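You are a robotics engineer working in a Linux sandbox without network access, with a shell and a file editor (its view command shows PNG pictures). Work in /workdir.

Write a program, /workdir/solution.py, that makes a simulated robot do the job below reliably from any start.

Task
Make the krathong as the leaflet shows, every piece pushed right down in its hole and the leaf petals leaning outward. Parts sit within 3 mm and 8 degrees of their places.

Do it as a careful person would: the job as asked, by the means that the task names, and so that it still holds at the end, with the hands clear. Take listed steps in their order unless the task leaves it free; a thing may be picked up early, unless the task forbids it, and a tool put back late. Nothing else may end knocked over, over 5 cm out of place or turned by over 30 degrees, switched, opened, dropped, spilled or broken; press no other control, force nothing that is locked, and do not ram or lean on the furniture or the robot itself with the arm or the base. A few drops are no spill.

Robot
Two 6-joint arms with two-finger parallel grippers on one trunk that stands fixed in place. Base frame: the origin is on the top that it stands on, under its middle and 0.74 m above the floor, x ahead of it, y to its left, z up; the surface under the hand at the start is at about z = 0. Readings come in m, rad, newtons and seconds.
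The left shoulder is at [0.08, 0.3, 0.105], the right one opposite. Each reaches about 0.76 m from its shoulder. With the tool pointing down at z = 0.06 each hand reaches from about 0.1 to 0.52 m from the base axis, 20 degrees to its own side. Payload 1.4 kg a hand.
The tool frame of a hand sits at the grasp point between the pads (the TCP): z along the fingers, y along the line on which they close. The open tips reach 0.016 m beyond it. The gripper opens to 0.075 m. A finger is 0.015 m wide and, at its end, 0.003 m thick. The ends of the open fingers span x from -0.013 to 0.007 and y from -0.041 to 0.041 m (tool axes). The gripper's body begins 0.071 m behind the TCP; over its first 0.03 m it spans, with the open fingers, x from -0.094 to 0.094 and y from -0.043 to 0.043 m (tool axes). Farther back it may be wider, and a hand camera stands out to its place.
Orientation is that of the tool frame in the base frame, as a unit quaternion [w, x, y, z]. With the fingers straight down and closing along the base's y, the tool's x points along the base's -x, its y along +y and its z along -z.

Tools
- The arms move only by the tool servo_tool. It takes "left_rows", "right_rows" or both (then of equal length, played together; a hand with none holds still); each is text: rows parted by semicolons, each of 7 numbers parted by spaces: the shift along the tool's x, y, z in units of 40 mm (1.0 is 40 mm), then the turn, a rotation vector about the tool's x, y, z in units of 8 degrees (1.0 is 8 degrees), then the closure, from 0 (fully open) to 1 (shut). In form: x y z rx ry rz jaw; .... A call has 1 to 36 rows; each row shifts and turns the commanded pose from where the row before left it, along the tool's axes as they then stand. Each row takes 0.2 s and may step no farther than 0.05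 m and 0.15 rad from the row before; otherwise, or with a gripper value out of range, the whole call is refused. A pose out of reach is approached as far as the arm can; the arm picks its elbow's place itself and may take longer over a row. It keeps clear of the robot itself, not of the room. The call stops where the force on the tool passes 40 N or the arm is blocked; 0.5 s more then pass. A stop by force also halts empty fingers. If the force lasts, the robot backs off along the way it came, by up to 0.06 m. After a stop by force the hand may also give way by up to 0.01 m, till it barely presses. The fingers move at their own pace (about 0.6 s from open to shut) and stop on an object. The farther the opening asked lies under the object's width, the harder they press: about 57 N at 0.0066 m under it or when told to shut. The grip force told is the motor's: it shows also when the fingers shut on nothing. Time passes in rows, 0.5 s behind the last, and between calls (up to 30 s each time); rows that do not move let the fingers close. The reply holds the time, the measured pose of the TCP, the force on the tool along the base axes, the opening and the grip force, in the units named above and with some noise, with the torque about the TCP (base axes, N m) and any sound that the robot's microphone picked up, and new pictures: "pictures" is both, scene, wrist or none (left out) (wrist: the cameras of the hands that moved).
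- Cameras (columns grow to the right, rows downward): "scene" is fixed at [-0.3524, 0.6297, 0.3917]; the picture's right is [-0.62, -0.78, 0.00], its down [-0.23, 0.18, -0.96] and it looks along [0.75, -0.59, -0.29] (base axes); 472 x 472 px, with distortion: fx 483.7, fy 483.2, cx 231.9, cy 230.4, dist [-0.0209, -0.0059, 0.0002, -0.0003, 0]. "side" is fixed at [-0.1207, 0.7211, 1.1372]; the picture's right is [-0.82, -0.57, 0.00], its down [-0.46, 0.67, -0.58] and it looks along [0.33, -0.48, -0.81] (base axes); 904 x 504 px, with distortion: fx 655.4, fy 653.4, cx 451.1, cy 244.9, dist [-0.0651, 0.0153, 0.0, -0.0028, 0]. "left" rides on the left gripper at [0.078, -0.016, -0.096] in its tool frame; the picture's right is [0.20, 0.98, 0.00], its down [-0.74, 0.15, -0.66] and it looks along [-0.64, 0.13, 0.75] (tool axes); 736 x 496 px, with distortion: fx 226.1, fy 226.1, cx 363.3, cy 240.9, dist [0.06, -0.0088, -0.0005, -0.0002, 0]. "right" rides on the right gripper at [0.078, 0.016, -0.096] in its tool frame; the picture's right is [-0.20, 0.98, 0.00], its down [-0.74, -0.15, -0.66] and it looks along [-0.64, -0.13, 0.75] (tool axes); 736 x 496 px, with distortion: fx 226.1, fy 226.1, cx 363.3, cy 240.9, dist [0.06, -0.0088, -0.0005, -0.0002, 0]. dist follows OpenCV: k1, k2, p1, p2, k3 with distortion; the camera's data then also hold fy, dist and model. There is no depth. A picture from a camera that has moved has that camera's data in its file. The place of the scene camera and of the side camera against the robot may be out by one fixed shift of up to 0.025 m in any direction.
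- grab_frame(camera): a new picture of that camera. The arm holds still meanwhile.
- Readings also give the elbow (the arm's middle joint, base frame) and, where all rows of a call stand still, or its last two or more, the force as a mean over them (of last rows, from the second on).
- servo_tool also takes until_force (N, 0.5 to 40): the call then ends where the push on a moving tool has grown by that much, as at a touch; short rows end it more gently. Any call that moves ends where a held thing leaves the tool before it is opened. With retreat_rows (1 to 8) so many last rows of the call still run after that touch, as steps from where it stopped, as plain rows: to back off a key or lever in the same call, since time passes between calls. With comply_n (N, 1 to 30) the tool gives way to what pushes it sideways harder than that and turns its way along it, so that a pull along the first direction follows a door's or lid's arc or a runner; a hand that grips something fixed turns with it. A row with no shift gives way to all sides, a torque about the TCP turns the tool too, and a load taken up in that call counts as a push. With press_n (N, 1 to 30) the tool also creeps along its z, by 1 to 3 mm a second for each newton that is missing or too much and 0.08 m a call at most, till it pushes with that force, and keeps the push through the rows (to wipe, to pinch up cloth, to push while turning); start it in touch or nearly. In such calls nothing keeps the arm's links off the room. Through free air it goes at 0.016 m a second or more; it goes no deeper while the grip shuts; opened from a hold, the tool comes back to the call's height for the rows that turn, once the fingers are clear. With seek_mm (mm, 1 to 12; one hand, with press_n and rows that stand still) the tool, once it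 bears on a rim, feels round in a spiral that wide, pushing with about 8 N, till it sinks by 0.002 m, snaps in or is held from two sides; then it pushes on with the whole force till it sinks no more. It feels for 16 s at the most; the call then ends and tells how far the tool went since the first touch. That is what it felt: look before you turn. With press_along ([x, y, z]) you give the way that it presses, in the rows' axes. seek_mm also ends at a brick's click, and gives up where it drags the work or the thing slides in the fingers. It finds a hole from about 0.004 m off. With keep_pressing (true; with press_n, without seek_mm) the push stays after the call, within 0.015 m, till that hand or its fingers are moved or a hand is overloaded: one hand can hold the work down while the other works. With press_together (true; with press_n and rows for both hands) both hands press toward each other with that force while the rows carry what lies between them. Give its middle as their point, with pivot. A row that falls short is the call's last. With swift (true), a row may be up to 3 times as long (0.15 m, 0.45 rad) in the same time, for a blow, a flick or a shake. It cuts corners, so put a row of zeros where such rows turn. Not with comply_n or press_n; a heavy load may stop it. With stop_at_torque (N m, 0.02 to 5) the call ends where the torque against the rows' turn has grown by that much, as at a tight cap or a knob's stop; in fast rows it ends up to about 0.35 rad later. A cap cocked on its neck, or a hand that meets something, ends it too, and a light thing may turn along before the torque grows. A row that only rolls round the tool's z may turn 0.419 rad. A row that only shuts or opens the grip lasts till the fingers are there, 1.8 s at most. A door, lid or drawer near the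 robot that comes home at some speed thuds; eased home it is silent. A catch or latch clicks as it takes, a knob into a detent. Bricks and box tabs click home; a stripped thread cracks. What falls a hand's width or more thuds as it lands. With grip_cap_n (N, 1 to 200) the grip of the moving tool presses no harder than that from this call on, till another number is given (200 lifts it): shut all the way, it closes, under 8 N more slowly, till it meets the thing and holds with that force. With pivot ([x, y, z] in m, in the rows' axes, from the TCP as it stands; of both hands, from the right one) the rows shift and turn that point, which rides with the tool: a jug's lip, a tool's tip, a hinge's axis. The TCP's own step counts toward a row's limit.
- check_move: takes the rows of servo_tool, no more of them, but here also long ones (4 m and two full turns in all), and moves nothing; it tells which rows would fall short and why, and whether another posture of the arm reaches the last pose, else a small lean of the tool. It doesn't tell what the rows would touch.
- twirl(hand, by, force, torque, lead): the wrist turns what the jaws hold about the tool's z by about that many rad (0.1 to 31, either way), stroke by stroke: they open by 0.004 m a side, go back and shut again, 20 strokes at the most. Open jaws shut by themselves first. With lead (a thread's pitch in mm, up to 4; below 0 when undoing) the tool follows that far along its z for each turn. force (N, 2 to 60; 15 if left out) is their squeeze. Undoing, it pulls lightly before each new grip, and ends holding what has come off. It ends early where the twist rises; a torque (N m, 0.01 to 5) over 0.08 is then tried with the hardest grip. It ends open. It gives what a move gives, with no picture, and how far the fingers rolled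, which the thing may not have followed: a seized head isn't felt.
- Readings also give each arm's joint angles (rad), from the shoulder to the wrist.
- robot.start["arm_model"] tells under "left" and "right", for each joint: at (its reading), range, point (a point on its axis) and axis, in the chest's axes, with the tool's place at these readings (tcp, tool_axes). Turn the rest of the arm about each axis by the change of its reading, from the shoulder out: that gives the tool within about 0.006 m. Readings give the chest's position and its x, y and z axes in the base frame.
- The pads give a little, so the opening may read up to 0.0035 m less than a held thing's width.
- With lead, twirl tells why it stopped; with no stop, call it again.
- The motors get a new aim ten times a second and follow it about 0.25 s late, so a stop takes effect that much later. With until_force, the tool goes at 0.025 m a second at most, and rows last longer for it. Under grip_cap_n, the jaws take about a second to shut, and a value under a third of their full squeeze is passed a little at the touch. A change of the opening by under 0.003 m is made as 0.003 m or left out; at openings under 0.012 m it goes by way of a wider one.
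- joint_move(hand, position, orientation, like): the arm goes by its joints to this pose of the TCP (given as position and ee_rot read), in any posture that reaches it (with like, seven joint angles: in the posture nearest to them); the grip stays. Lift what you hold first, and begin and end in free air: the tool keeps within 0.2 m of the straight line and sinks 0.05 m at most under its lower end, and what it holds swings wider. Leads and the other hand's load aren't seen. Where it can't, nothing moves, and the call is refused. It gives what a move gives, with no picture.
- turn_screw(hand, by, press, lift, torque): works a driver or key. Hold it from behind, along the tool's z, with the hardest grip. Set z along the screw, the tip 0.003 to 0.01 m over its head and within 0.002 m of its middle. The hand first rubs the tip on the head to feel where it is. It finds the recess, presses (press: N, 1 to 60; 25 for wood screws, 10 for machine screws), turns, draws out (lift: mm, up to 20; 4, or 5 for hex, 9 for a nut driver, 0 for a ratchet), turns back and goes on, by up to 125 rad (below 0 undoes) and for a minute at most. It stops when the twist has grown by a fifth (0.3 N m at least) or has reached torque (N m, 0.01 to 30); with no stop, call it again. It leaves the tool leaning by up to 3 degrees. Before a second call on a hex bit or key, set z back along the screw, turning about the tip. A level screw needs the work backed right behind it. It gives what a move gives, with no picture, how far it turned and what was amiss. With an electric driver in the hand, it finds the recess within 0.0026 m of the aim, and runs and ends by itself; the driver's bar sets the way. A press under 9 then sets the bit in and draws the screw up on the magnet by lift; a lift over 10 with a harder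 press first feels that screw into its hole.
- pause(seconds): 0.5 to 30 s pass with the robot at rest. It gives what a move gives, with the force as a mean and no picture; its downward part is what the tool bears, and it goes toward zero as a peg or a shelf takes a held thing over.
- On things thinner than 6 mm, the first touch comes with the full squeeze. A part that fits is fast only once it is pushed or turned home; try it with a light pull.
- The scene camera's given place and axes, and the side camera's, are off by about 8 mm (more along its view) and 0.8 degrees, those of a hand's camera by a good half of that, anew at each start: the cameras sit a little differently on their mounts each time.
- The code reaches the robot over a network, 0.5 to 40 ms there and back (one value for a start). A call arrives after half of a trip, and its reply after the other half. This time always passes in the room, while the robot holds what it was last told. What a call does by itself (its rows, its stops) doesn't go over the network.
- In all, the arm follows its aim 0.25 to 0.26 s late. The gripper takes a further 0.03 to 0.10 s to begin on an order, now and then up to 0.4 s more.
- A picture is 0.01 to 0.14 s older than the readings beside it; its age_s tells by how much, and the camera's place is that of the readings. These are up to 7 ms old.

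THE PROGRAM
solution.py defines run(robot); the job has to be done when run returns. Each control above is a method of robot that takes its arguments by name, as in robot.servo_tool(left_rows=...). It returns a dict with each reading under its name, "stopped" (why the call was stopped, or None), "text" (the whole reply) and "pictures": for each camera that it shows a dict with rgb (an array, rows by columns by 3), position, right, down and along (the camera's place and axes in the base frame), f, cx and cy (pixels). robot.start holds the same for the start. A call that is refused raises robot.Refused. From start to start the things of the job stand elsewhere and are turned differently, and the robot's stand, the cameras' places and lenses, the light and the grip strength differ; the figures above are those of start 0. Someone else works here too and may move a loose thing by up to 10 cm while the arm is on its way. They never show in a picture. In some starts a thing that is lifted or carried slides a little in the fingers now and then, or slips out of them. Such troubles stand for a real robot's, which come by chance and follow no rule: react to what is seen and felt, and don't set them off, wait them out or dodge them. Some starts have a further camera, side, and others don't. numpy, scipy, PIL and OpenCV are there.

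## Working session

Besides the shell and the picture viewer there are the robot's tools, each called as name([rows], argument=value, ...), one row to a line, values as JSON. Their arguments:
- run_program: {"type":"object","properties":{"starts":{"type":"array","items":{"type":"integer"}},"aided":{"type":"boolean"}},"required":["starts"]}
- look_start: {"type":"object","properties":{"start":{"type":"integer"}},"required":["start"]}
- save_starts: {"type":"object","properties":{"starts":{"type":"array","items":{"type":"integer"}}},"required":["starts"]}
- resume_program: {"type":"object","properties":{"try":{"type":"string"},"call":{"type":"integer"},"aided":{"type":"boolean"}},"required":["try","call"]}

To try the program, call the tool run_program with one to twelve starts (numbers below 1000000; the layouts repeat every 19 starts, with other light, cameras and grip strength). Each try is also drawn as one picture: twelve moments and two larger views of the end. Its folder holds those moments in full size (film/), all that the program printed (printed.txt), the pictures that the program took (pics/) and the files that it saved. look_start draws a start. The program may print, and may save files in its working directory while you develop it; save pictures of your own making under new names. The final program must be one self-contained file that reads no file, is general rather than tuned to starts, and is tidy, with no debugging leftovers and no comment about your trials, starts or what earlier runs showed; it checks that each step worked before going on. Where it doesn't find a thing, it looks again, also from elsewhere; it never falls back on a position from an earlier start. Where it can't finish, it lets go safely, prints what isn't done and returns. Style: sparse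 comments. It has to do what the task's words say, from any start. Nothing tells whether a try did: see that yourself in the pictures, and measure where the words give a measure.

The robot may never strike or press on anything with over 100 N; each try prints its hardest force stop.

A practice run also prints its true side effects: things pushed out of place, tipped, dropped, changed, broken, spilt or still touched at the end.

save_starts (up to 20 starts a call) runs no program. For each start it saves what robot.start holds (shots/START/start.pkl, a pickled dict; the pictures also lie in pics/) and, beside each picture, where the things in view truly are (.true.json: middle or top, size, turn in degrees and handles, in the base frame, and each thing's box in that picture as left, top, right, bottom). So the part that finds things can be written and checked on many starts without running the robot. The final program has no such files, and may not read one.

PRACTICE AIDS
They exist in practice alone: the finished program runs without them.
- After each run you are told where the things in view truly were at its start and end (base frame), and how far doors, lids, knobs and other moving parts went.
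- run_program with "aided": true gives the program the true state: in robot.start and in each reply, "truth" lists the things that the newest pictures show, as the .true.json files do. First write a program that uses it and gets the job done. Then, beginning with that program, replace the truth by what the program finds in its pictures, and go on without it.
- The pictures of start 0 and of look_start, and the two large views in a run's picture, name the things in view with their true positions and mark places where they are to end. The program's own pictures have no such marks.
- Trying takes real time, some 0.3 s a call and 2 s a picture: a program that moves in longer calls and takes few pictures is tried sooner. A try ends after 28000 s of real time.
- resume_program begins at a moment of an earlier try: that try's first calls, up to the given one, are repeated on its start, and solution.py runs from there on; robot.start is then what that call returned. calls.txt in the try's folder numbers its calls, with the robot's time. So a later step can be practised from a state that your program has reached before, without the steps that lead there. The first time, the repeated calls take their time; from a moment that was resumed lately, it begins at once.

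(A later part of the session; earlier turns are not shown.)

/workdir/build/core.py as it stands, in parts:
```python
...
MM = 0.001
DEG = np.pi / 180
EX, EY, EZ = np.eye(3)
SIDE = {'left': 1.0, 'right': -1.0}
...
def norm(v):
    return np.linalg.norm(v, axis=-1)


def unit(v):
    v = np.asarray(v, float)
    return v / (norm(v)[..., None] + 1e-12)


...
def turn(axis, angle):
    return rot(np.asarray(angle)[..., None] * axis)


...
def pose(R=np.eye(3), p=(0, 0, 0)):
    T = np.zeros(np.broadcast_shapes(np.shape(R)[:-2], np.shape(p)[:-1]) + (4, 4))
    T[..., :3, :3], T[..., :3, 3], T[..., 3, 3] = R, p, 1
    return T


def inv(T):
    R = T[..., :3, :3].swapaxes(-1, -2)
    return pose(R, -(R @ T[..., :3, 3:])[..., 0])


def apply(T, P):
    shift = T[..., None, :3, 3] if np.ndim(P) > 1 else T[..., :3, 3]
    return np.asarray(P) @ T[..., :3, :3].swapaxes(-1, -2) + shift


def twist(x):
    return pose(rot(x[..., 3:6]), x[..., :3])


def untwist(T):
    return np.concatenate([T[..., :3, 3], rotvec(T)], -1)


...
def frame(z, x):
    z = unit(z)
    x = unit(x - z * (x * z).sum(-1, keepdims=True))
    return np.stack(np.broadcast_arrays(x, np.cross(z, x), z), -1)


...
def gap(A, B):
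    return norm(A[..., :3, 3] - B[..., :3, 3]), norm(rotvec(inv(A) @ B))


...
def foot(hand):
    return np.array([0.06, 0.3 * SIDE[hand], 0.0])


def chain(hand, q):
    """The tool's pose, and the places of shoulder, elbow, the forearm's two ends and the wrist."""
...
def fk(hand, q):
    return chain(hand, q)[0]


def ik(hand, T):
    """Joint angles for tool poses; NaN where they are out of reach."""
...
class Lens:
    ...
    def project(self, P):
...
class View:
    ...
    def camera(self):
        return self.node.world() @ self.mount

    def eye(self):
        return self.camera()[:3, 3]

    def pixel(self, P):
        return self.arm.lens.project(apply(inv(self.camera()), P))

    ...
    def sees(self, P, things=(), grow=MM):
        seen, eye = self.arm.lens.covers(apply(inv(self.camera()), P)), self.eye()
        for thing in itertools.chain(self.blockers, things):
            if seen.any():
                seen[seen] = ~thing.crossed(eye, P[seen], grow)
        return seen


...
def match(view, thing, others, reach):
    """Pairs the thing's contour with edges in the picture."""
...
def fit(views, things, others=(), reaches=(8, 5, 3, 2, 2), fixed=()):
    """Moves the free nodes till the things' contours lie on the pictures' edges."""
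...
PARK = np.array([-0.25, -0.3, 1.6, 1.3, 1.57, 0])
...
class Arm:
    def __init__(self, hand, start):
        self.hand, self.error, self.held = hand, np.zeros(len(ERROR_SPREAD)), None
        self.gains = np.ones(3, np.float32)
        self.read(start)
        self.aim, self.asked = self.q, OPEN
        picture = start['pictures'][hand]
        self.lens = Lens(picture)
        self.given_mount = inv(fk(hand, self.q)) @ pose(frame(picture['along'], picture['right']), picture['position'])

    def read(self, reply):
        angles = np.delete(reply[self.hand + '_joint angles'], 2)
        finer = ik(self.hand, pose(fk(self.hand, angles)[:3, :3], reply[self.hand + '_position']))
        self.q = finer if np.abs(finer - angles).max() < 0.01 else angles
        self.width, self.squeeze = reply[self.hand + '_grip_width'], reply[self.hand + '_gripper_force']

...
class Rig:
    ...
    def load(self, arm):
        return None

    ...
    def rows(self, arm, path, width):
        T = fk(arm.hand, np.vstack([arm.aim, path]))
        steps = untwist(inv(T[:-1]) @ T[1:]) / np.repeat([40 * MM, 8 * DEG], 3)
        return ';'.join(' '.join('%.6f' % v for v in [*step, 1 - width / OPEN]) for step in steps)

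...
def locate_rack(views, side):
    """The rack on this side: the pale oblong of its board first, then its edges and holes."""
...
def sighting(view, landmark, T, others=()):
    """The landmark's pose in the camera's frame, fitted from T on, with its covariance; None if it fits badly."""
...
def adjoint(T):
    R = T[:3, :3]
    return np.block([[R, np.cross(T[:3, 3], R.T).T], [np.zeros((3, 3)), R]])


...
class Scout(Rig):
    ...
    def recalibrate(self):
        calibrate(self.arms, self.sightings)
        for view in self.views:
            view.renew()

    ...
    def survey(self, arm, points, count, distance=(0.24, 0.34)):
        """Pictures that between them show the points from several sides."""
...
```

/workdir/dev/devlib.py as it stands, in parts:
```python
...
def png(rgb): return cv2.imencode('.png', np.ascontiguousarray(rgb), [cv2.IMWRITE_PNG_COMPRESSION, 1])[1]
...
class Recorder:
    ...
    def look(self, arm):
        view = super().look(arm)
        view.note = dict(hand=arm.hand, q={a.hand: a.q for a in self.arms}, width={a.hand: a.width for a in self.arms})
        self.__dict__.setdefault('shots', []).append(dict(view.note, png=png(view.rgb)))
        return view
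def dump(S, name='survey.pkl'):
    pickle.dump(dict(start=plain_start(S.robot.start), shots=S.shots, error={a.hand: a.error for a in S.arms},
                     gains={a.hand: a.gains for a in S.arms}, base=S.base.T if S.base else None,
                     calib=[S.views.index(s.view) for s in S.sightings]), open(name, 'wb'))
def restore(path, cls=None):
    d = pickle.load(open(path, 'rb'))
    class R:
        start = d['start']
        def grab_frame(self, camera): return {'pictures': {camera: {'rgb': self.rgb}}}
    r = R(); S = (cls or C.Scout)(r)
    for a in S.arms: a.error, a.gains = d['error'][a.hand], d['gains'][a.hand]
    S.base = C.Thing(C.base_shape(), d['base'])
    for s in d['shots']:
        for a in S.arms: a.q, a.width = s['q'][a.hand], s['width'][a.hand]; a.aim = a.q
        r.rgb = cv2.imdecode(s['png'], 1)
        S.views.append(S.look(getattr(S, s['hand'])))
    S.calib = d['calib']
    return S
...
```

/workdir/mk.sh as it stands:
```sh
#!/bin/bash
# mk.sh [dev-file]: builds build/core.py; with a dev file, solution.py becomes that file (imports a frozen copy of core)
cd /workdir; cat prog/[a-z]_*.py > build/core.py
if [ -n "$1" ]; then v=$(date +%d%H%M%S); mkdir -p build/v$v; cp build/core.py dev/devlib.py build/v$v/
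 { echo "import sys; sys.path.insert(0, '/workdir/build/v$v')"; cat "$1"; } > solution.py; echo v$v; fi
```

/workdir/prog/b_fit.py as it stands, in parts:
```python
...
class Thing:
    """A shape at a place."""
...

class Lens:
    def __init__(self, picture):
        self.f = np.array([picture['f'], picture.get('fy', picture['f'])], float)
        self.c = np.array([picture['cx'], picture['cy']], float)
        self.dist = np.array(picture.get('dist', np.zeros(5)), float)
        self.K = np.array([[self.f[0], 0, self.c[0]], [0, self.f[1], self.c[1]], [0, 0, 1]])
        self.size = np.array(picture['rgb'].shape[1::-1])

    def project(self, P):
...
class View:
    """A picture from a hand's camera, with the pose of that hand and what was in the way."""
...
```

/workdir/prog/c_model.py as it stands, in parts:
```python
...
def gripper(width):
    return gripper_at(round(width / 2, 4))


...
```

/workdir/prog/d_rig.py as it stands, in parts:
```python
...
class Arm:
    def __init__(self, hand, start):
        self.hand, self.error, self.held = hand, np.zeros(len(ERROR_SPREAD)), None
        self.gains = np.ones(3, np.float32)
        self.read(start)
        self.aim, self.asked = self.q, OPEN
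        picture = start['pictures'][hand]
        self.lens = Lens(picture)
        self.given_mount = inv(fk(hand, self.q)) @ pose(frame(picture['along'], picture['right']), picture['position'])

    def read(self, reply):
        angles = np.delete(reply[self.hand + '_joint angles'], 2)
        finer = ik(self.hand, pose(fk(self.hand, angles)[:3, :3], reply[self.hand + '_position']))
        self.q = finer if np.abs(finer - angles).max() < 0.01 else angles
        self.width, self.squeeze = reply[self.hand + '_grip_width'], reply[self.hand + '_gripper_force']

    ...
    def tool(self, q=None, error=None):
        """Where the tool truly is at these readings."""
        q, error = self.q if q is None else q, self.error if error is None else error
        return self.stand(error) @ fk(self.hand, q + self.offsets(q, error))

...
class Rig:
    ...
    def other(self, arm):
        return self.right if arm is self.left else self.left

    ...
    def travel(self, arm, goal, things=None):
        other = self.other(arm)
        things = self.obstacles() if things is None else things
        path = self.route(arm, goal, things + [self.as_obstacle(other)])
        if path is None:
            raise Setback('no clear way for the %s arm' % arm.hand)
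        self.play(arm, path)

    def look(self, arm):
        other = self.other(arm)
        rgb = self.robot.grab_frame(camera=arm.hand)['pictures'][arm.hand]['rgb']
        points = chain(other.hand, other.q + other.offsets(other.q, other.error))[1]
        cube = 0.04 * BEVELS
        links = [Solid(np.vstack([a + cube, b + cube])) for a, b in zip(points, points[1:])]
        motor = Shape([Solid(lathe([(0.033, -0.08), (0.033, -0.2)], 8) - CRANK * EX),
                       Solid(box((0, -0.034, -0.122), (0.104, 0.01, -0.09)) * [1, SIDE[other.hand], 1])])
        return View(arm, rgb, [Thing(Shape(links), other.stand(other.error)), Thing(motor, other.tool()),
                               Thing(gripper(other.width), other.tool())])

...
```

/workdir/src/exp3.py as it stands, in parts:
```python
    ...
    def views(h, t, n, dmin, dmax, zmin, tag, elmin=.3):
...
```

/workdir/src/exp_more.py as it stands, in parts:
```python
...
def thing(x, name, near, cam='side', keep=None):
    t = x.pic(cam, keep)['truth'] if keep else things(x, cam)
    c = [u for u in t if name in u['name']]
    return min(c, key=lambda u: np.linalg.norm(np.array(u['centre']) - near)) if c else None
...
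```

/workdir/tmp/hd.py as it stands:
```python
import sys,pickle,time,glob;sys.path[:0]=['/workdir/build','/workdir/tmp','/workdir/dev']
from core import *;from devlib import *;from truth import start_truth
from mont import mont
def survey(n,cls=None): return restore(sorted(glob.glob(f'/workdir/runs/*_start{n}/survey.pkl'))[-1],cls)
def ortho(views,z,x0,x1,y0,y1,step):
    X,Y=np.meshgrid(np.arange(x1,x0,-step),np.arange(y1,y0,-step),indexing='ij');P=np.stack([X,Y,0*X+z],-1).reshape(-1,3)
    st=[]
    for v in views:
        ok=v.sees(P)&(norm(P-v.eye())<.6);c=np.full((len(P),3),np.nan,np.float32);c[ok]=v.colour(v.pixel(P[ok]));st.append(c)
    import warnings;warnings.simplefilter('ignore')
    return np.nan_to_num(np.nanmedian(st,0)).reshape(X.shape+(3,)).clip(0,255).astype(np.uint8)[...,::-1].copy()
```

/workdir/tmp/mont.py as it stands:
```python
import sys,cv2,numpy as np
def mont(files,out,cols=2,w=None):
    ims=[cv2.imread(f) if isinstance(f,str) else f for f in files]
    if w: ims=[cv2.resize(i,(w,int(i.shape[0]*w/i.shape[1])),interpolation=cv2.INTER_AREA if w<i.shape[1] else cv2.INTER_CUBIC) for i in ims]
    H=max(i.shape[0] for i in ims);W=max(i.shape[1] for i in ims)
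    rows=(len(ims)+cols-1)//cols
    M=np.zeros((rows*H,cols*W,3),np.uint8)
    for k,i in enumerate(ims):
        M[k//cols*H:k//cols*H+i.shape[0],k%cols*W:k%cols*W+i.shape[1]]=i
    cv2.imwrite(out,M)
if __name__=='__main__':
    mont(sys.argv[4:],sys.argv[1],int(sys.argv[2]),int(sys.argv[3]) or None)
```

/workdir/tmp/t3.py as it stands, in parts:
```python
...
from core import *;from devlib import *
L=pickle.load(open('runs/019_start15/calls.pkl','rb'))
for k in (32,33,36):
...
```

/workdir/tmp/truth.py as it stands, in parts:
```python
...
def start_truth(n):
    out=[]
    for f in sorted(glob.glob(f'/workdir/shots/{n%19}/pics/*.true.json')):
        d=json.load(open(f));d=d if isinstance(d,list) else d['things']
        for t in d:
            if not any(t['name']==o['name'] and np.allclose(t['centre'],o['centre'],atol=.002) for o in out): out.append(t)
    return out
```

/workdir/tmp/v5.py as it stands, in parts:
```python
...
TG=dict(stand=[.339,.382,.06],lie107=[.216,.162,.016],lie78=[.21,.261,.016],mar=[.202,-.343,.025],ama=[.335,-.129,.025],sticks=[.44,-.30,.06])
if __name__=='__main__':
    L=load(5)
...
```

View /workdir/tmp/m.png

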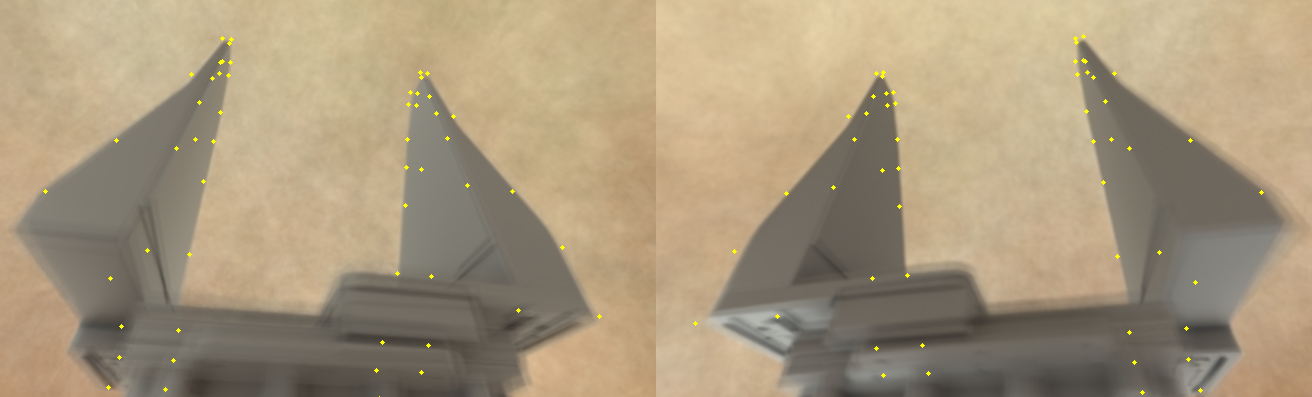

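```bash
cd /workdir; cat > tmp/t10.py <<'E'
from hd import *
import core,os
if not os.path.exists('tmp/sight.pkl'):
  D={}
  for n in (0,1,2,3,5,7,10,13,14,15,16):
    S=survey(n);racks={side:locate_rack([v for v in S.views if v.arm.hand==side],side) for side in SIDE}
    for it in range(2):
        S.sightings=[s for s in (sighting(v,r,r.T) for v in S.views for r in [S.base,*racks.values()]) if s];S.recalibrate()
    L=[S.base,*racks.values()];prev={}
    for v in S.views: v.dir=np.sign(v.q-prev.get(v.arm.hand,PARK));prev[v.arm.hand]=v.q
    D[n]=dict(L=[l.T for l in L],mount={a.hand:a.given_mount for a in S.arms},obs=[dict(h=s.view.arm.hand,q=s.view.q,dir=s.view.dir,l=L.index(s.landmark),T=s.T,cover=s.cover,v=S.views.index(s.view)) for s in S.sightings])
  pickle.dump(D,open('tmp/sight.pkl','wb'))
D=pickle.load(open('tmp/sight.pkl','rb'))
def torque(h,q,com=(-.04,0,-.095)):
    def U(q):
        T,p=chain(h,q);return 9.81*(1.3*(p[...,0,2]+p[...,1,2])/2+(p[...,1,2]+p[...,3,2])/2+.45*(p[...,3,2]+p[...,4,2])/2+.4*p[...,4,2]+.7*apply(T,np.array(com))[...,2])
    return np.stack([-(U(q+1e-5*e)-U(q))/1e-5 for e in np.eye(6)],-1)
def run(n,terms,free=False,com=(-.03,0,-.095)):
    d=D[n];obs=d['obs'];q=np.array([o['q'] for o in obs]);left=np.array([o['h']=='left' for o in obs]);seen=np.array([o['T'] for o in obs]);l=[o['l'] for o in obs];vi=np.array([o['v'] for o in obs])
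    tau=np.where(left[:,None],torque('left',q,com),torque('right',q,com));B={'off':1+0*q,'flex':tau,'play':np.tanh(tau/.01),'dir':np.array([o['dir'] for o in obs]),'gain':q-q.mean(0),'sin':np.sin(q),'cos':np.cos(q)}
    sg={'off':DEG*np.array([1,1,1,4,4,2]),'flex':np.array([.003,.003,.003,.01,.02,.02])}
    sig=np.concatenate([[.012]*3,[DEG]*3,[.006]*3,[.5*DEG]*3]+[sg.get(t,[.01]*6) for t in terms]);m=len(sig)
    play=np.diag(np.repeat([0.3*MM,0.05*DEG] if free else [.6*MM,.15*DEG],3)**2);W=[]
    for o in obs: A=adjoint(inv(d['mount'][o['h']]@o['T']));W.append(np.linalg.inv(np.linalg.cholesky(o['cover']+A@play@A.T)))
    W=np.array(W);nv=vi.max()+1
    def f(x,raw=False):
        cam=np.zeros(seen.shape);mv=x[2*m:2*m+9].reshape(3,3);pl=np.array(d['L'])@pose(turn(EZ,.1*mv[:,2]),.02*mv*[1,1,0])
        for k,h in enumerate(SIDE):
            e=x[k*m:k*m+m]*sig;qq=q+sum(B[t]*e[12+6*i:18+6*i] for i,t in enumerate(terms));own=left==(k==0)
            if free: qq=qq+.3*DEG*x[2*m+9:].reshape(-1,6)[vi]
            cam[own]=(pose(p=foot(h))@twist(e[:6])@pose(p=-foot(h))@fk(h,qq)@d['mount'][h]@twist(e[6:12]))[own]
        r=untwist(inv(cam@seen)@pl[l]);w=(W@r[...,None])[...,0]
        if raw: return w
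        return np.r_[(w/(1+(w**2).sum(1,keepdims=True)/20)**.25).ravel(),x[:2*m],.2*x[2*m:2*m+9],x[2*m+9:]]
    x=optimize.least_squares(f,np.zeros(2*m+9+free*6*nv),max_nfev=8).x
    return np.median(norm(f(x,1))),(x[:2*m].reshape(2,m)*sig)[:,12:].reshape(2,-1,6)/DEG,x[2*m+9:].reshape(-1,6)[vi]*.3,tau,B,left
if __name__=='__main__':
  for terms in (['off'],['off','flex'],['off','flex','play'],['off','flex','dir'],['off','flex','gain'],['off','flex','sin','cos'],['off','flex','play','dir']):
    R=[run(n,terms) for n in D];print(terms,np.array([r[0] for r in R]))
  for n,r in zip(D,R): print(n,'flex',r[1][0,1,1:],'play',r[1][0,2,3:],r[1][1,2,3:],'dir',r[1][0,3,[0,4,5]],r[1][1,3,[0,4,5]])
E
python3 tmp/t10.py
```

```text
Traceback (most recent call last):
  File "/workdir/tmp/t10.py", line 39, in <module>
    R=[run(n,terms) for n in D];print(terms,np.array([r[0] for r in R]))
       ~~~^^^^^^^^^
  File "/workdir/tmp/t10.py", line 36, in run
    return np.median(norm(f(x,1))),(x[:2*m].reshape(2,m)*sig)[:,12:].reshape(2,-1,6)/DEG,x[2*m+9:].reshape(-1,6)[vi]*.3,tau,B,left
                                                                                         ~~~~~~~~~~~~~~~~~~~~~~~^^^^
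IndexError: index 0 is out of bounds for axis 0 with size 0
```

```bash
cd /workdir; sed -i 's/x\[2\*m+9:\].reshape(-1,6)\[vi\]\*.3,tau/x[2*m+9:].reshape(-1,6)[vi]*.3 if free else 0,tau/' tmp/t10.py; python3 tmp/t10.py
```

```text
['off'] [2.57 2.01 2.61 2.91 3.38 2.67 2.61 2.59 2.37 3.18 3.35]
['off', 'flex'] [2.33 1.68 2.21 2.53 3.26 2.3  2.38 2.49 2.05 2.67 3.45]
['off', 'flex', 'play'] [2.02 1.69 2.22 2.52 3.18 2.19 2.15 2.32 1.94 2.57 3.14]
['off', 'flex', 'dir'] [2.26 1.61 1.91 2.52 3.05 2.18 2.27 2.2  1.82 2.6  3.27]
['off', 'flex', 'gain'] [2.3  1.62 1.99 2.38 3.01 2.32 2.29 2.42 1.95 2.56 3.15]
['off', 'flex', 'sin', 'cos'] [2.16 1.52 1.85 2.31 2.99 2.19 2.14 2.3  1.89 2.49 3.08]
['off', 'flex', 'play', 'dir'] [2.03 1.56 1.87 2.52 3.02 2.1  2.09 2.14 1.87 2.45 3.13]
0 flex [0.04 0.12 0.21 0.18 0.02] play [0.04 0.13 0.04] [0.04 0.25 0.07] dir [-0.08 -0.09 -0.06] [-0.07 -0.04  0.01]
1 flex [0.04 0.11 0.09 0.26 0.04] play [0.06 0.04 0.02] [0.15 0.01 0.05] dir [-0.12 -0.06 -0.06] [-0.04 -0.05  0.04]
2 flex [0.05 0.09 0.21 0.84 0.46] play [ 0.15 -0.06  0.02] [0.07 0.04 0.06] dir [-0.07 -0.01 -0.05] [-0.15 -0.08 -0.09]
3 flex [ 0.03  0.25 -0.07 -0.07 -0.34] play [-0.07  0.03  0.04] [ 0.1  -0.02  0.02] dir [0.05 0.01 0.05] [-0.06 -0.09 -0.01]
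5 flex [ 0.05 -0.05  0.21 -0.24  0.45] play [0.01 0.13 0.1 ] [ 0.37  0.08 -0.01] dir [-0.13 -0.11 -0.03] [-0.1  -0.1  -0.01]
7 flex [ 0.04  0.08  0.29  0.58 -0.02] play [-0.08  0.01  0.03] [-0.02  0.07 -0.03] dir [-0.14 -0.06  0.01] [-0.07  0.02 -0.03]
10 flex [0.01 0.09 0.05 0.46 0.21] play [-0.04  0.02  0.05] [-0.01  0.15  0.01] dir [-0.1  -0.03 -0.03] [-0.09 -0.07 -0.02]
13 flex [ 0.01  0.12 -0.04  0.06 -0.13] play [-0.08 -0.06  0.11] [0.01 0.03 0.03] dir [-0.1  -0.02 -0.04] [-0.15 -0.09 -0.08]
14 flex [0.05 0.13 0.33 0.24 0.75] play [0.05 0.08 0.07] [ 0.05 -0.02  0.  ] dir [-0.01 -0.08 -0.01] [-0.11 -0.03 -0.03]
15 flex [-0.01  0.15  0.1   0.13  0.94] play [-0.01  0.11  0.01] [ 0.05  0.1  -0.03] dir [-0.1  -0.04 -0.01] [-0.02 -0.03 -0.08]
16 flex [-0.    0.05  0.22  0.73  0.55] play [-0.    0.05 -0.01] [-0.01 -0.06  0.06] dir [-0.08  0.01 -0.06] [-0.12 -0.12 -0.05]
```

```bash
cd /workdir; cat > tmp/t11.py <<'E'
from t10 import *
for n in (1,10,5,16):
    r=run(n,['off','flex'],True);e,left=r[2],r[5];print(n,'%.2f'%r[0],e[left].std(0),e[~left].std(0))
    if n in (5,16):
        vi=np.array([o['v'] for o in D[n]['obs']]);u=np.unique(vi,return_index=True)[1];print(np.round(np.abs(e[u]).max(1),1))
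for n in (1,5,16):
    s=pickle.load(open(f'shots/{n}/start.pkl','rb'))
    print([(round(p['f'],1),p.get('dist'),p.get('age_s')) for h,p in s['pictures'].items() if h in SIDE])
E
python3 tmp/t11.py
```

```text
1 1.57 [0.12 0.09 0.09 0.11 0.09 0.1 ] [0.13 0.13 0.13 0.12 0.08 0.09]
10 1.94 [0.11 0.18 0.14 0.13 0.13 0.1 ] [0.16 0.12 0.11 0.13 0.1  0.1 ]
5 2.24 [0.14 0.11 0.19 0.24 0.17 0.18] [0.39 0.14 0.09 0.17 0.14 0.16]
[0.2 0.2 0.3 0.2 0.2 0.4 0.2 0.4 0.2 0.4 0.4 0.5 0.5 0.3 0.4 0.3 0.1 0.3 1.4 0.3 0.2 0.4 0.4 0.3 0.3 0.5 0.4 0.2]
16 3.04 [0.2  0.25 0.26 0.14 0.13 0.19] [0.19 0.11 0.18 0.15 0.16 0.12]
[0.5 0.3 0.1 0.2 0.2 0.2 0.1 0.6 0.2 0.5 0.3 0.3 0.3 0.4 0.1 0.3 0.2 0.3 0.1 0.2 0.1 0.4 0.2 0.2 0.2 0.3 0.4 0.3]
[(226.1, array([ 0.06, -0.01, -0.  , -0.  ,  0.  ]), 0.044), (226.1, array([ 0.06, -0.01, -0.  , -0.  ,  0.  ]), 0.03)]
[(226.1, array([ 0.06, -0.01, -0.  , -0.  ,  0.  ]), 0.105), (226.1, array([ 0.06, -0.01, -0.  , -0.  ,  0.  ]), 0.104)]
[(226.1, array([ 0.06, -0.01, -0.  , -0.  ,  0.  ]), 0.035), (226.1, array([ 0.06, -0.01, -0.  , -0.  ,  0.  ]), 0.046)]
```

```bash
cd /workdir; cat runs/018_start16/pics/007_left.json 2>/dev/null | head -c 600 || ls runs/018_start16/pics | head; cat > tmp/t12.py <<'E'
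from hd import *
import copy
from scipy.sparse import lil_matrix
for n in (0,1,5,10,15,16):
    S=survey(n);racks={side:locate_rack([v for v in S.views if v.arm.hand==side],side) for side in SIDE}
    S.sightings=[s for s in (sighting(v,r,r.T) for v in S.views for r in [S.base,*racks.values()]) if s];S.recalibrate()
    L=[S.base,*racks.values()];M=fit(S.views,L,reaches=(5,3,2,1.5));out=[]
    for arm in S.arms:
        ms=[m for m in M if m.view.arm is arm and m.weight.sum()>30 and norm(m.thing.T[:3,3]-m.view.eye())<.5];V=list({m.view:0 for m in ms})
        P=np.vstack([apply(m.thing.T,m.P) for m in ms]);N=np.vstack([m.normal for m in ms]);G=np.concatenate([m.goal for m in ms]);w=np.concatenate([m.weight for m in ms]);vi=np.concatenate([[V.index(m.view)]*len(m.P) for m in ms])
        li=np.concatenate([[L.index(m.thing)]*len(m.P) for m in ms]);Cs=inv(np.array([v.camera() for v in V]))
        def f(x,on):
            lens=copy.copy(arm.lens);y=x[:6]*on;lens.f=lens.f*(1+.01*y[0]+.002*y[1]*np.array([1,-1]));lens.c=lens.c+2*y[2:4];lens.dist=lens.dist+[.01*y[4],.003*y[5],0,0,0]
            Q=P+np.r_[[[0,0,0]],x[6:12].reshape(2,3)*[.002,.002,.0005]][li]
            C_=(twist(x[12:].reshape(-1,6)*np.repeat([.003,.01],3))@Cs)[vi];r=((lens.project((C_[:,:3,:3]@Q[...,None])[...,0]+C_[:,:3,3])*N).sum(1)-G)/.4
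            return np.r_[np.sqrt(w)*r/(1+r*r/4)**.25,x*.5]
        a=[optimize.least_squares(f,np.zeros(12+6*len(V)),args=(on,),max_nfev=4) for on in (0,1)]
        print(n,arm.hand,'%.0f %.0f'%(a[0].cost,a[1].cost),'df%% %.2f asp%% %.2f dc %.1f %.1f dk1 %.4f dk2 %.4f'%tuple(a[1].x[:6]*[1,.2,2,2,.01,.003]))
E
python3 tmp/t12.py
```

```text
0 left 1925 1888 df% -0.22 asp% 0.04 dc -0.4 -0.5 dk1 -0.0020 dk2 0.0004
0 right 1851 1831 df% -0.43 asp% 0.03 dc -0.3 -0.4 dk1 0.0006 dk2 -0.0004
1 left 1439 1415 df% -0.12 asp% -0.02 dc -0.5 -0.3 dk1 -0.0014 dk2 0.0004
1 right 2070 2054 df% -0.12 asp% 0.07 dc -0.4 -0.0 dk1 0.0012 dk2 -0.0004
5 left 1693 1678 df% -0.19 asp% 0.01 dc -0.1 -0.4 dk1 0.0021 dk2 -0.0007
5 right 2337 2317 df% -0.23 asp% 0.03 dc -0.5 -0.4 dk1 -0.0016 dk2 0.0003
10 left 1452 1433 df% -0.11 asp% 0.07 dc -0.3 -0.4 dk1 -0.0013 dk2 0.0004
10 right 2165 2125 df% -0.31 asp% 0.01 dc -0.3 0.4 dk1 -0.0010 dk2 -0.0002
15 left 2002 1968 df% -0.31 asp% 0.04 dc -0.6 -0.2 dk1 -0.0006 dk2 -0.0000
15 right 2587 2537 df% -0.33 asp% 0.15 dc -0.5 0.1 dk1 -0.0052 dk2 0.0017
16 left 2235 2194 df% -0.17 asp% 0.02 dc -0.1 -0.8 dk1 0.0004 dk2 0.0005
16 right 1990 1945 df% -0.45 asp% 0.13 dc -0.8 -0.0 dk1 -0.0017 dk2 0.0003
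```

```bash
cd /workdir; ls runs/018_start16/pics | sed -n 9,14p; cat > tmp/t13.py <<'E'
from hd import *
import json
for n in (5,16):
    S=survey(n);F=sorted(f for f in glob.glob(f'runs/018_start{n}/pics/*.json') if '/000' not in f and 'true' not in f);d=[]
    for v,f in zip(S.views,F):
        p=json.load(open(f));T=pose(frame(p['along'],p['right']),p['position'])@inv(v.arm.given_mount);d.append(np.abs(ik(v.arm.hand,T)-v.q).max()/DEG)
    print(np.array(d))
print({k:v for k,v in p.items()})
racks={side:locate_rack([v for v in S.views if v.arm.hand==side],side) for side in SIDE};L=[S.base,*racks.values()]
for it in range(2): S.sightings=[s for s in (sighting(v,r,r.T) for v in S.views for r in L) if s];S.recalibrate()
for s in S.sightings:
    e=untwist(inv(s.landmark.T)@s.view.camera() @ s.T)/ np.repeat([MM, DEG], 3)
    if norm(e[:3])>3.5: print(S.views.index(s.view),L.index(s.landmark),e,'%.2f'%norm(s.T[:3,3]),s.view.q)
E
python3 tmp/t13.py
```

```text
008_left.json
008_left.png
012_left.json
012_left.png
016_left.json
016_left.png
[0.4  0.2  0.13 0.36 0.37 0.49 0.62 0.16 0.16 0.31 0.17 0.57 0.23 0.24 0.47 0.43 0.17 0.24 0.26 0.54 0.32 0.27 0.46 0.42 0.3  0.32 0.09 0.29]
[0.47 0.44 0.48 0.28 0.35 0.38 0.22 0.28 0.29 0.28 1.04 0.33 0.32 0.25 0.44 0.35 0.3  0.43 0.1  0.45 0.24 0.15 0.44 0.21 0.54 0.35 0.33 0.16]
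{'position': [0.0618, -0.0217, 0.2657], 'right': [0.6345, 0.7544, 0.168], 'down': [0.4198, -0.5189, 0.7447], 'along': [0.649, -0.4019, -0.6459], 'f': 226.1, 'cx': 363.3, 'cy': 240.9, 'fy': 226.1, 'dist': [0.06, -0.0088, -0.0005, -0.0002, 0], 'model': 'radial', 'age_s': 0.029}
0 1 [-0.74 -3.54  0.54 -0.27 -0.39 -0.38] 0.42 [ 0.65 -0.47  2.08  0.94  1.11  1.8 ]
0 2 [-2.09  0.43 -3.72  0.5  -0.25 -0.01] 0.61 [ 0.65 -0.47  2.08  0.94  1.11  1.8 ]
1 2 [ 1.72 -4.99 -4.45  0.72 -0.66  0.27] 0.54 [ 1.44  0.41  1.05  1.15  2.31 -0.69]
2 2 [ 2.46  3.39  1.33 -0.2  -0.13  0.16] 0.48 [ 1.09 -0.2   2.17 -0.07  1.76  1.3 ]
3 1 [-0.44  3.68 -3.94  0.36  0.27  0.37] 0.51 [1.33 0.15 1.63 0.53 2.43 1.78]
4 2 [ 5.37 -7.11 -4.53 -0.04 -1.07  0.22] 0.51 [1.07 0.2  1.54 0.57 1.19 0.65]
9 0 [-3.37  5.86  1.51 -0.1  -0.24  0.21] 0.69 [-0.72 -0.37  1.9   1.32  1.31 -1.68]
9 1 [ 3.35 -5.79 -3.    0.01 -0.68  0.23] 0.47 [-0.72 -0.37  1.9   1.32  1.31 -1.68]
10 0 [-1.69  1.28 -5.3  -0.02  0.47 -0.27] 0.53 [ 0.83 -1.3   2.45  1.06  1.13  0.4 ]
10 2 [-13.43   3.41   5.46  -1.91   0.79  -3.42] 0.78 [ 0.83 -1.3   2.45  1.06  1.13  0.4 ]
12 2 [ 5.85  1.97  0.93  1.47 -0.57  1.93] 0.70 [ 1.71 -0.53  2.17  1.21  2.09  1.33]
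16 2 [ 2.17 -3.74 -4.81 -0.1  -1.47 -0.39] 0.52 [ 1.   -0.51  2.11  0.8   2.18  1.57]
18 2 [ 5.36 -5.1  -6.07  0.6  -0.97  0.55] 0.50 [0.9  0.05 1.52 1.36 1.82 0.87]
19 1 [-1.57 -1.58  3.23  0.21  0.68  0.24] 0.48 [ 0.03 -0.59  2.32  0.55  0.92  1.27]
20 2 [ 4.96 -5.38 -4.75 -0.11 -1.06  0.09] 0.49 [ 0.82 -0.22  1.75  1.37  1.9   1.27]
21 1 [ 3.46  1.13 -0.13 -0.51  0.11 -0.61] 0.78 [-0.68 -0.22  1.69  1.38  1.49 -1.02]
24 0 [ 2.97 -4.63 -0.91 -0.26 -0.28 -0.27] 0.57 [-1.6  -0.04  1.8   1.36  1.03  1.76]
26 2 [ 4.28  3.3  -3.32  0.11 -0.47  0.01] 0.38 [ 0.67 -0.36  1.79  1.48  1.43 -0.45]
27 2 [ 7.97 -6.3  -5.16  0.43 -0.23  0.05] 0.59 [ 1.18 -0.21  1.77  1.47  1.75  1.67]
```

```bash
cd /workdir; python3 - <<'E'
s=open('prog/d_rig.py').read()
s=s.replace("""        self.given_mount = inv(fk(hand, self.q)) @ pose(frame(picture['along'], picture['right']), picture['position'])
""","""        self.given_mount = inv(fk(hand, self.q)) @ camera_pose(picture)
""")
s=s.replace("""        rgb = self.robot.grab_frame(camera=arm.hand)['pictures'][arm.hand]['rgb']
""","""        for _ in range(3):
            picture = self.robot.grab_frame(camera=arm.hand)['pictures'][arm.hand]
            before, arm.q = arm.q, ik(arm.hand, camera_pose(picture) @ inv(arm.given_mount))
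            if np.abs(arm.q - before).max() < 0.2 * DEG:
                break
""").replace("return View(arm, rgb, [","return View(arm, picture['rgb'], [").replace("""                               Thing(gripper(other.width), other.tool())])""","""                                          Thing(gripper(other.width), other.tool())])""")
s=s.replace("""        self.play(arm, path)

    def look""","""        self.play(arm, [*path, goal, goal])

    def look""")
open('prog/d_rig.py','w').write(s)
s=open('prog/b_fit.py').read()
s=s.replace("class Lens:","""def camera_pose(picture):
    return pose(frame(picture['along'], picture['right']), picture['position'])


class Lens:""").replace("self.c = np.array([picture['cx'], picture['cy']], float)","self.c = np.array([picture['cx'], picture['cy']]) - 0.5")
open('prog/b_fit.py','w').write(s)
s=open('dev/devlib.py').read()
s=s.replace("{'rgb': self.rgb}}}","dict(self.picture, rgb=self.rgb)}}").replace("""    for s in d['shots']:
""","""    import glob, json, os
    F = sorted(f for f in glob.glob(os.path.dirname(path) + '/pics/*.json') if '/000_' not in f and 'true' not in f)
    for k, s in enumerate(d['shots']):
        r.picture = s.get('picture') or json.load(open(F[k]))
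""").replace("""dict(view.note, png=png(view.rgb))""","""dict(view.note, png=png(view.rgb), picture=dict(position=T[:3, 3], right=T[:3, 0], along=T[:3, 2]))""").replace("""        view.note =""","""        T = C.fk(arm.hand, view.q) @ arm.given_mount
        view.note =""")
open('dev/devlib.py','w').write(s)
E
./mk.sh; rm tmp/sight.pkl; python3 tmp/t10.py
```

```text
['off'] [2.48 2.58 2.62 2.57 4.14 2.69 2.51 2.6  2.19 3.04 3.43]
['off', 'flex'] [2.36 2.33 2.24 2.37 4.14 2.43 2.3  2.34 1.72 2.57 2.94]
['off', 'flex', 'play'] [2.22 2.24 2.1  2.38 3.89 2.13 2.27 2.32 1.59 2.5  2.97]
['off', 'flex', 'dir'] [2.15 2.16 1.99 2.39 3.92 2.21 2.42 2.02 1.54 2.42 2.77]
['off', 'flex', 'gain'] [2.28 2.25 2.13 2.25 3.71 2.4  2.41 2.31 1.75 2.52 2.58]
['off', 'flex', 'sin', 'cos'] [2.32 2.19 2.07 2.17 3.67 2.19 2.17 2.2  1.63 2.37 2.57]
['off', 'flex', 'play', 'dir'] [1.98 2.14 1.98 2.39 3.91 2.06 2.25 2.02 1.5  2.39 2.75]
0 flex [ 0.02  0.19  0.05 -0.09  0.58] play [0.05 0.18 0.01] [0.04 0.23 0.05] dir [-0.11 -0.09 -0.06] [-0.08 -0.06 -0.  ]
1 flex [0.03 0.08 0.15 0.3  0.36] play [ 0.05  0.03 -0.03] [0.15 0.05 0.03] dir [-0.11 -0.06 -0.08] [-0.05 -0.05  0.03]
2 flex [0.04 0.11 0.18 0.62 0.34] play [ 0.15 -0.05  0.01] [0.07 0.09 0.06] dir [-0.08 -0.04 -0.07] [-0.14 -0.06 -0.07]
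3 flex [ 0.01  0.18 -0.16 -0.2  -0.19] play [-0.08  0.01  0.04] [ 0.07 -0.04  0.05] dir [0.05 0.03 0.05] [-0.07 -0.11 -0.01]
5 flex [ 0.03 -0.09  0.25 -0.27 -0.09] play [0.01 0.13 0.09] [ 0.37  0.08 -0.01] dir [-0.12 -0.11 -0.09] [-0.15 -0.09  0.07]
7 flex [0.04 0.04 0.27 0.39 0.1 ] play [-0.08  0.02  0.  ] [-0.02  0.06  0.01] dir [-0.15 -0.09 -0.  ] [-0.05  0.01 -0.04]
10 flex [ 0.03  0.04  0.24  0.67 -0.27] play [-0.05  0.05  0.07] [-0.01  0.13 -0.02] dir [-0.1  -0.04 -0.06] [-0.07 -0.05 -0.02]
13 flex [ 0.02  0.15 -0.06 -0.24 -0.16] play [-0.08 -0.01  0.02] [ 0.02 -0.01  0.01] dir [-0.11 -0.04 -0.13] [-0.16 -0.13 -0.07]
14 flex [0.03 0.04 0.31 0.18 0.26] play [0.04 0.07 0.07] [0.05 0.01 0.01] dir [-0.01 -0.08 -0.02] [-0.12 -0.05 -0.01]
15 flex [0.01 0.14 0.06 0.2  0.62] play [-0.01  0.11 -0.04] [ 0.05  0.06 -0.02] dir [-0.12 -0.04 -0.04] [-0.01 -0.01 -0.09]
16 flex [-0.    0.13  0.14  0.48  0.49] play [-0.    0.07 -0.05] [-0.1  -0.04  0.05] dir [-0.09  0.   -0.06] [-0.08 -0.13 -0.04]
```

```bash
cd /workdir; cat > tmp/t14.py <<'E'
from hd import *
import json
for run in ('019_start15','019_start3'):
    L=pickle.load(open(f'runs/{run}/calls.pkl','rb'));d=pickle.load(open(f'runs/{run}/survey.pkl','rb'));S=restore(f'runs/{run}/survey.pkl');D=[]
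    for k,(name,kw,r) in enumerate(L):
        if name=='grab_frame':
            h=kw['camera'];a=getattr(S,h);p=json.load(open(f'runs/{run}/pics/{k+1:03d}_{h}.json'));r0=L[k-1][2]
            T=camera_pose(p)@inv(a.given_mount);A=fk(h,np.delete(r0[h+'_joint angles'],2));B=pose(Rotation.from_quat(np.roll(r0[h+'_ee_rot'],-1)).as_matrix(),r0[h+'_position'])
            D.append(np.r_[untwist(inv(A)@T),untwist(inv(A)@B)]/np.tile(np.repeat([MM,DEG],3),2))
    D=np.array(D);print(np.median(D[:14],0));print(np.median(abs(D-np.median(D,0)),0)*1.5)
print(D[:6],L[6][2].keys())
E
python3 tmp/t14.py
```

```text
Traceback (most recent call last):
  File "/workdir/tmp/t14.py", line 7, in <module>
    h=kw['camera'];a=getattr(S,h);p=json.load(open(f'runs/{run}/pics/{k+1:03d}_{h}.json'));r0=L[k-1][2]
                                              ~~~~^^^^^^^^^^^^^^^^^^^^^^^^^^^^^^^^^^^^^^^
FileNotFoundError: [Errno 2] No such file or directory: 'runs/019_start15/pics/007_left.json'
```

```bash
cd /workdir; sed -i "s/{k+1:03d}/{k+2:03d}/" tmp/t14.py; python3 tmp/t14.py
```

```text
Traceback (most recent call last):
  File "/workdir/tmp/t14.py", line 7, in <module>
    h=kw['camera'];a=getattr(S,h);p=json.load(open(f'runs/{run}/pics/{k+2:03d}_{h}.json'));r0=L[k-1][2]
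                                              ~~~~^^^^^^^^^^^^^^^^^^^^^^^^^^^^^^^^^^^^^^^
FileNotFoundError: [Errno 2] No such file or directory: 'runs/019_start15/pics/008_left.json'
```

```bash
cd /workdir; python3 - <<'E'
s=open('tmp/t14.py').read()
s=s.replace("json.load(open(f'runs/{run}/pics/{k+2:03d}_{h}.json'))","json.load(open(F.pop(0)))").replace(";D=[]",";D=[];F=sorted(f for f in glob.glob(f'runs/{run}/pics/*.json') if '/000' not in f)")
open('tmp/t14.py','w').write(s)
E
python3 tmp/t14.py
```

```text
[ 0.35 -0.69 -0.19 -0.02  0.03 -0.02 -0.08  0.03 -0.15 -0.01  0.01  0.01]
[0.61 0.66 0.38 0.05 0.06 0.04 0.22 0.33 0.27 0.05 0.05 0.07]
[ 0.14  0.08  0.4   0.06 -0.02  0.02 -0.01  0.05 -0.07  0.    0.01  0.03]
[0.79 0.78 0.76 0.06 0.04 0.07 0.18 0.22 0.18 0.06 0.07 0.07]
[[ 1.63  0.83  1.03  0.11  0.18  0.04  0.12 -0.28 -0.   -0.04  0.09  0.06]
 [ 0.08  0.57  0.43 -0.04  0.05 -0.07  0.06  0.36 -0.11 -0.05 -0.   -0.04]
 [ 0.07 -0.32  1.1   0.06 -0.01 -0.01 -0.24  0.07 -0.25  0.06  0.03 -0.03]
 [ 1.2   0.48  1.24  0.07 -0.02  0.07 -0.48  0.08  0.14 -0.    0.    0.06]
 [ 0.21 -0.71  0.34  0.06 -0.05  0.09  0.36  0.02 -0.14  0.02 -0.02  0.15]
 [ 1.32  1.16  0.74  0.05  0.11  0.03  0.13  0.08  0.19  0.01  0.04  0.1 ]] dict_keys(['stopped', 'taken'])
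```

```bash
cd /workdir; cat >> tmp/t14.py <<'E'
for run in ('019_start15','019_start3'):
  L=pickle.load(open(f'runs/{run}/calls.pkl','rb'));F=sorted(f for f in glob.glob(f'runs/{run}/pics/*.json') if '/000' not in f);rows={'left':[],'right':[]}
  for k,(name,kw,r) in enumerate(L):
    if name=='grab_frame':
        h=kw['camera'];p=json.load(open(F.pop(0)));r0=L[k-1][2];Cm=camera_pose(p);rows[h].append((Cm[:3,:3],Cm[:3,3]-r0[h+'_position'],np.array(L[k-1][1][h+'_rows'].split(';')[-1].split(),float)[:3],r0))
  for h,R in rows.items():
    y=np.concatenate([r[1] for r in R]);A=np.vstack([r[0] for r in R]);B=np.hstack([A,np.vstack([np.eye(3)]*len(R))]);Cc=np.c_[A,np.concatenate([r[0]@getattr(S,h).given_mount[:3,:3].T@r[2] for r in R])]
    for M in (A,B,Cc): x=np.linalg.lstsq(M,y,rcond=None)[0];print(h,x*1e3,'%.2f'%((y-M@x).std()*1e3))
E
python3 tmp/t14.py | tail -12
```

```text
left [   0.14    3.33 -125.32] 0.37
left [  -0.02    3.02 -125.09    0.35    0.91    0.26] 0.11
left [   0.14    3.33 -125.32   -0.  ] 0.37
right [   0.06    2.74 -124.15] 0.58
right [   0.06    3.02 -125.17    1.1    -0.44   -0.8 ] 0.17
right [   0.06    2.7  -124.16   -0.38] 0.58
left [  -0.03    3.14 -124.71] 0.50
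left [   0.06    2.97 -125.17    1.     -0.37    0.29] 0.15
left [   0.06    2.99 -124.6    -1.43] 0.50
right [  -0.28    3.46 -124.72] 0.48
right [  -0.01    2.98 -125.09   -0.23   -1.22   -0.63] 0.15
right [  -0.2     3.54 -124.89    1.43] 0.52
```

```bash
cd /workdir; python3 - <<'E'
s=open('prog/d_rig.py').read()
a=s.index("        for _ in range(3):\n            picture");b=s.index("        points = chain(other.hand")
s=s[:a]+"        rgb = self.robot.grab_frame(camera=arm.hand)['pictures'][arm.hand]['rgb']\n"+s[b:]
s=s.replace("return View(arm, picture['rgb'], [","return View(arm, rgb, [").replace("""                                          Thing(gripper(other.width), other.tool())])""","""                               Thing(gripper(other.width), other.tool())])""")
open('prog/d_rig.py','w').write(s)
s=open('dev/devlib.py').read()
s=s.replace("dict(self.picture, rgb=self.rgb)}}","{'rgb': self.rgb}}}")
a=s.index("    import glob, json, os");b=s.index("        for a in S.arms: a.q, a.width")
s=s[:a]+"    for s in d['shots']:\n"+s[b:]
s=s.replace(", picture=dict(position=T[:3, 3], right=T[:3, 0], along=T[:3, 2])","").replace("        T = C.fk(arm.hand, view.q) @ arm.given_mount\n","")
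open('dev/devlib.py','w').write(s)
E
./mk.sh; rm tmp/sight.pkl; cat >> tmp/hd.py <<'E'
def draw(view,things,scale=1,gamma=.7,reach=2):
    im=cv2.resize((255*((view.rgb*view.arm.gains)/255.).clip(0,1)**gamma).astype(np.uint8)[...,::-1],None,fx=scale,fy=scale,interpolation=cv2.INTER_CUBIC)
    for t in things:
        m=match(view,t,things,reach)
        if m is None: continue
        for u,w,e in zip((view.pixel(apply(t.T,m.P))+.5)*scale-.5,m.weight,m.miss): cv2.circle(im,(int(u[0]*16),int(u[1]*16)),14,(255,255,0) if w>.3 and abs(e)<1.2 else (0,0,255),-1,cv2.LINE_AA,4)
    return im
def crop(view,things,t,half=.06,n=300,gamma=.7):
    C=view.camera();d=np.asarray(t)-C[:3,3];R=frame(d,np.cross(d,EZ+[1e-3,0,0]));g=np.linspace(-half,half,n);X_,Y_=np.meshgrid(g,g)
    W=np.asarray(t)+X_[...,None]*R[:,0]+Y_[...,None]*R[:,1]
    im=cv2.remap(np.ascontiguousarray((view.rgb*view.arm.gains)[...,::-1]).astype(np.float32),view.pixel(W).astype(np.float32),None,cv2.INTER_CUBIC)
    im=(255*(im.clip(0,255)/255.)**gamma).astype(np.uint8);ff=norm(d)*(n-1)/2/half
    for tg in things:
        m=match(view,tg,things,2)
        if m is None: continue
        p=(apply(tg.T,m.P)-C[:3,3])@R;uv=p[:,:2]/p[:,2:]*ff+(n-1)/2
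        for u,w,e in zip(uv,m.weight,m.miss):
            if np.abs(u).max()<3000: cv2.circle(im,(int(round(u[0]*16)),int(round(u[1]*16))),16,(255,255,0) if w>.3 and abs(e)<1.2 else (0,0,255),-1,cv2.LINE_AA,4)
    return im
def tile(ims,cols,name='/workdir/tmp/m.png'):
    ims=list(ims)
    while len(ims)%cols: ims.append(ims[0]*0)
    cv2.imwrite(name,np.vstack([np.hstack(ims[k:k+cols]) for k in range(0,len(ims),cols)]))
E
cat > tmp/t15.py <<'E'
from hd import *
S=survey(5);racks={side:locate_rack([v for v in S.views if v.arm.hand==side],side) for side in SIDE};L=[S.base,*racks.values()]
for it in range(3): S.sightings=[s for s in (sighting(v,r,r.T) for v in S.views for r in L) if s];S.recalibrate()
for k in (17,18,19): print(S.views[k].q)
tile([draw(S.views[k],L) for k in (18,19)],2)
E
python3 tmp/t15.py
```

```text
[ 1.03 -1.16  2.45  0.8   2.1   1.7 ]
[0.2  0.01 1.61 1.15 0.83 0.89]
[ 0.34 -0.76  2.26  0.75  1.03 -2.01]
```

View /workdir/tmp/m.png

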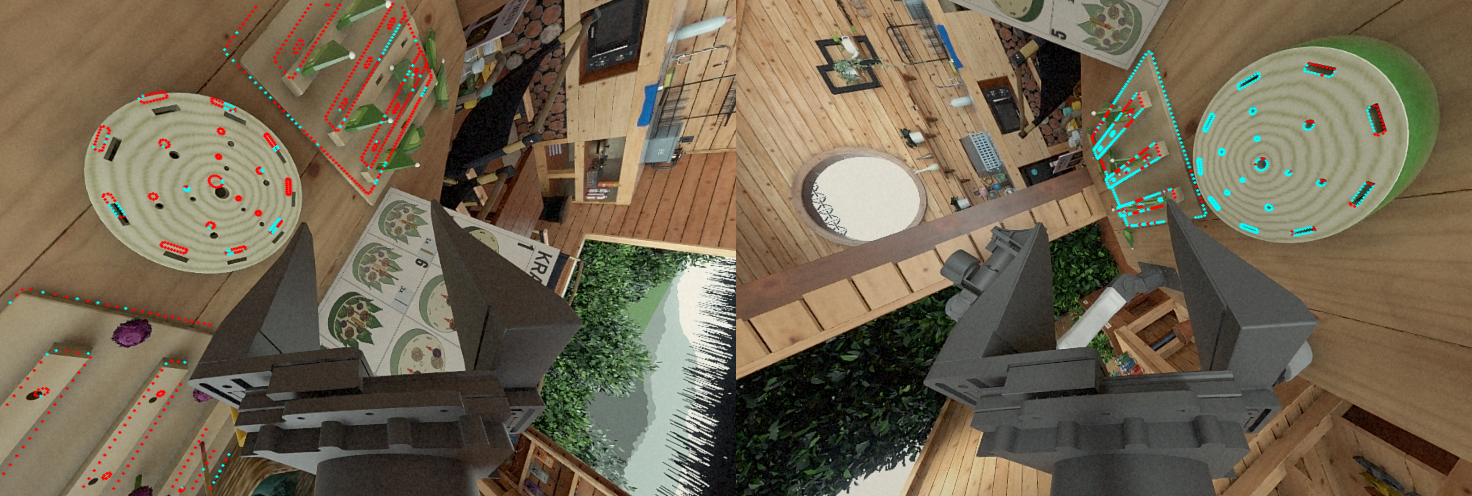

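```bash
cd /workdir; python3 - <<'E'
s=open('prog/d_rig.py').read()
s=s.replace("""        rgb = self.robot.grab_frame(camera=arm.hand)['pictures'][arm.hand]['rgb']
""","""        for _ in range(3):
            picture = self.robot.grab_frame(camera=arm.hand)['pictures'][arm.hand]
            if gap(camera_pose(picture), fk(arm.hand, arm.q) @ arm.given_mount)[1] < 0.22 * DEG:
                break
            self.play(arm, [arm.aim])
""").replace("return View(arm, rgb, [","return View(arm, picture['rgb'], [").replace("""                               Thing(gripper(other.width), other.tool())])""","""                                          Thing(gripper(other.width), other.tool())])""")
open('prog/d_rig.py','w').write(s)
s=open('dev/devlib.py').read()
s=s.replace("""        def grab_frame(self, camera): return {'pictures': {camera: {'rgb': self.rgb}}}""","""        def grab_frame(self, camera):
            a = getattr(S, camera); T = C.fk(camera, a.q) @ a.given_mount
            return {'pictures': {camera: dict(rgb=self.rgb, position=T[:3, 3], right=T[:3, 0], along=T[:3, 2])}}""")
open('dev/devlib.py','w').write(s)
E
./mk.sh; grep -n "def \|Solid\|P0\|x0" tmp/petfit.py | head -20; cat > tmp/t16.py <<'E'
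from hd import *
from util import load
import json
# close-ups of flowers and sticks from earlier practice runs, at their native pixels
ims=[]
for n in (13,2,14,7):
    S=survey(n);T=start_truth(n);off=S.base.T[:3,3]-[*[t for t in T if 'base' in t['name']][0]['centre'][:2],.04]
    for nm in ('marigold','globe'):
        c=[]
        for t in T:
            if nm in t['name']:
                p=np.array(t['centre'])+off
                for v in S.views:
                    d=v.eye()-p
                    if v.sees(p[None]+[[0,0,0],[0,0,.02]],grow=.004).all() and (abs(unit(d)[2])<.75 or t['tilt']>40): c.append((norm(d),v,p))
        c.sort(key=lambda a:a[0]);ims+=[crop(v,[],p,.035,200) for _,v,p in c[:3]]
tile(ims,6)
E
python3 tmp/t16.py
```

```text
6:def petal(p):
9:    return Shape([box((-tw_,-tt,-tl),(tw_,tt,.001),'green'),Solid(blade,'green'),lathe([(.55*br,-br*.9),(br,-.2*br),(br*.8,.45*br),(.1*br,1.15*br)],'white',8,(0,by,bz))])
19:def run_all(p,reaches):
25:def cost(p):
```

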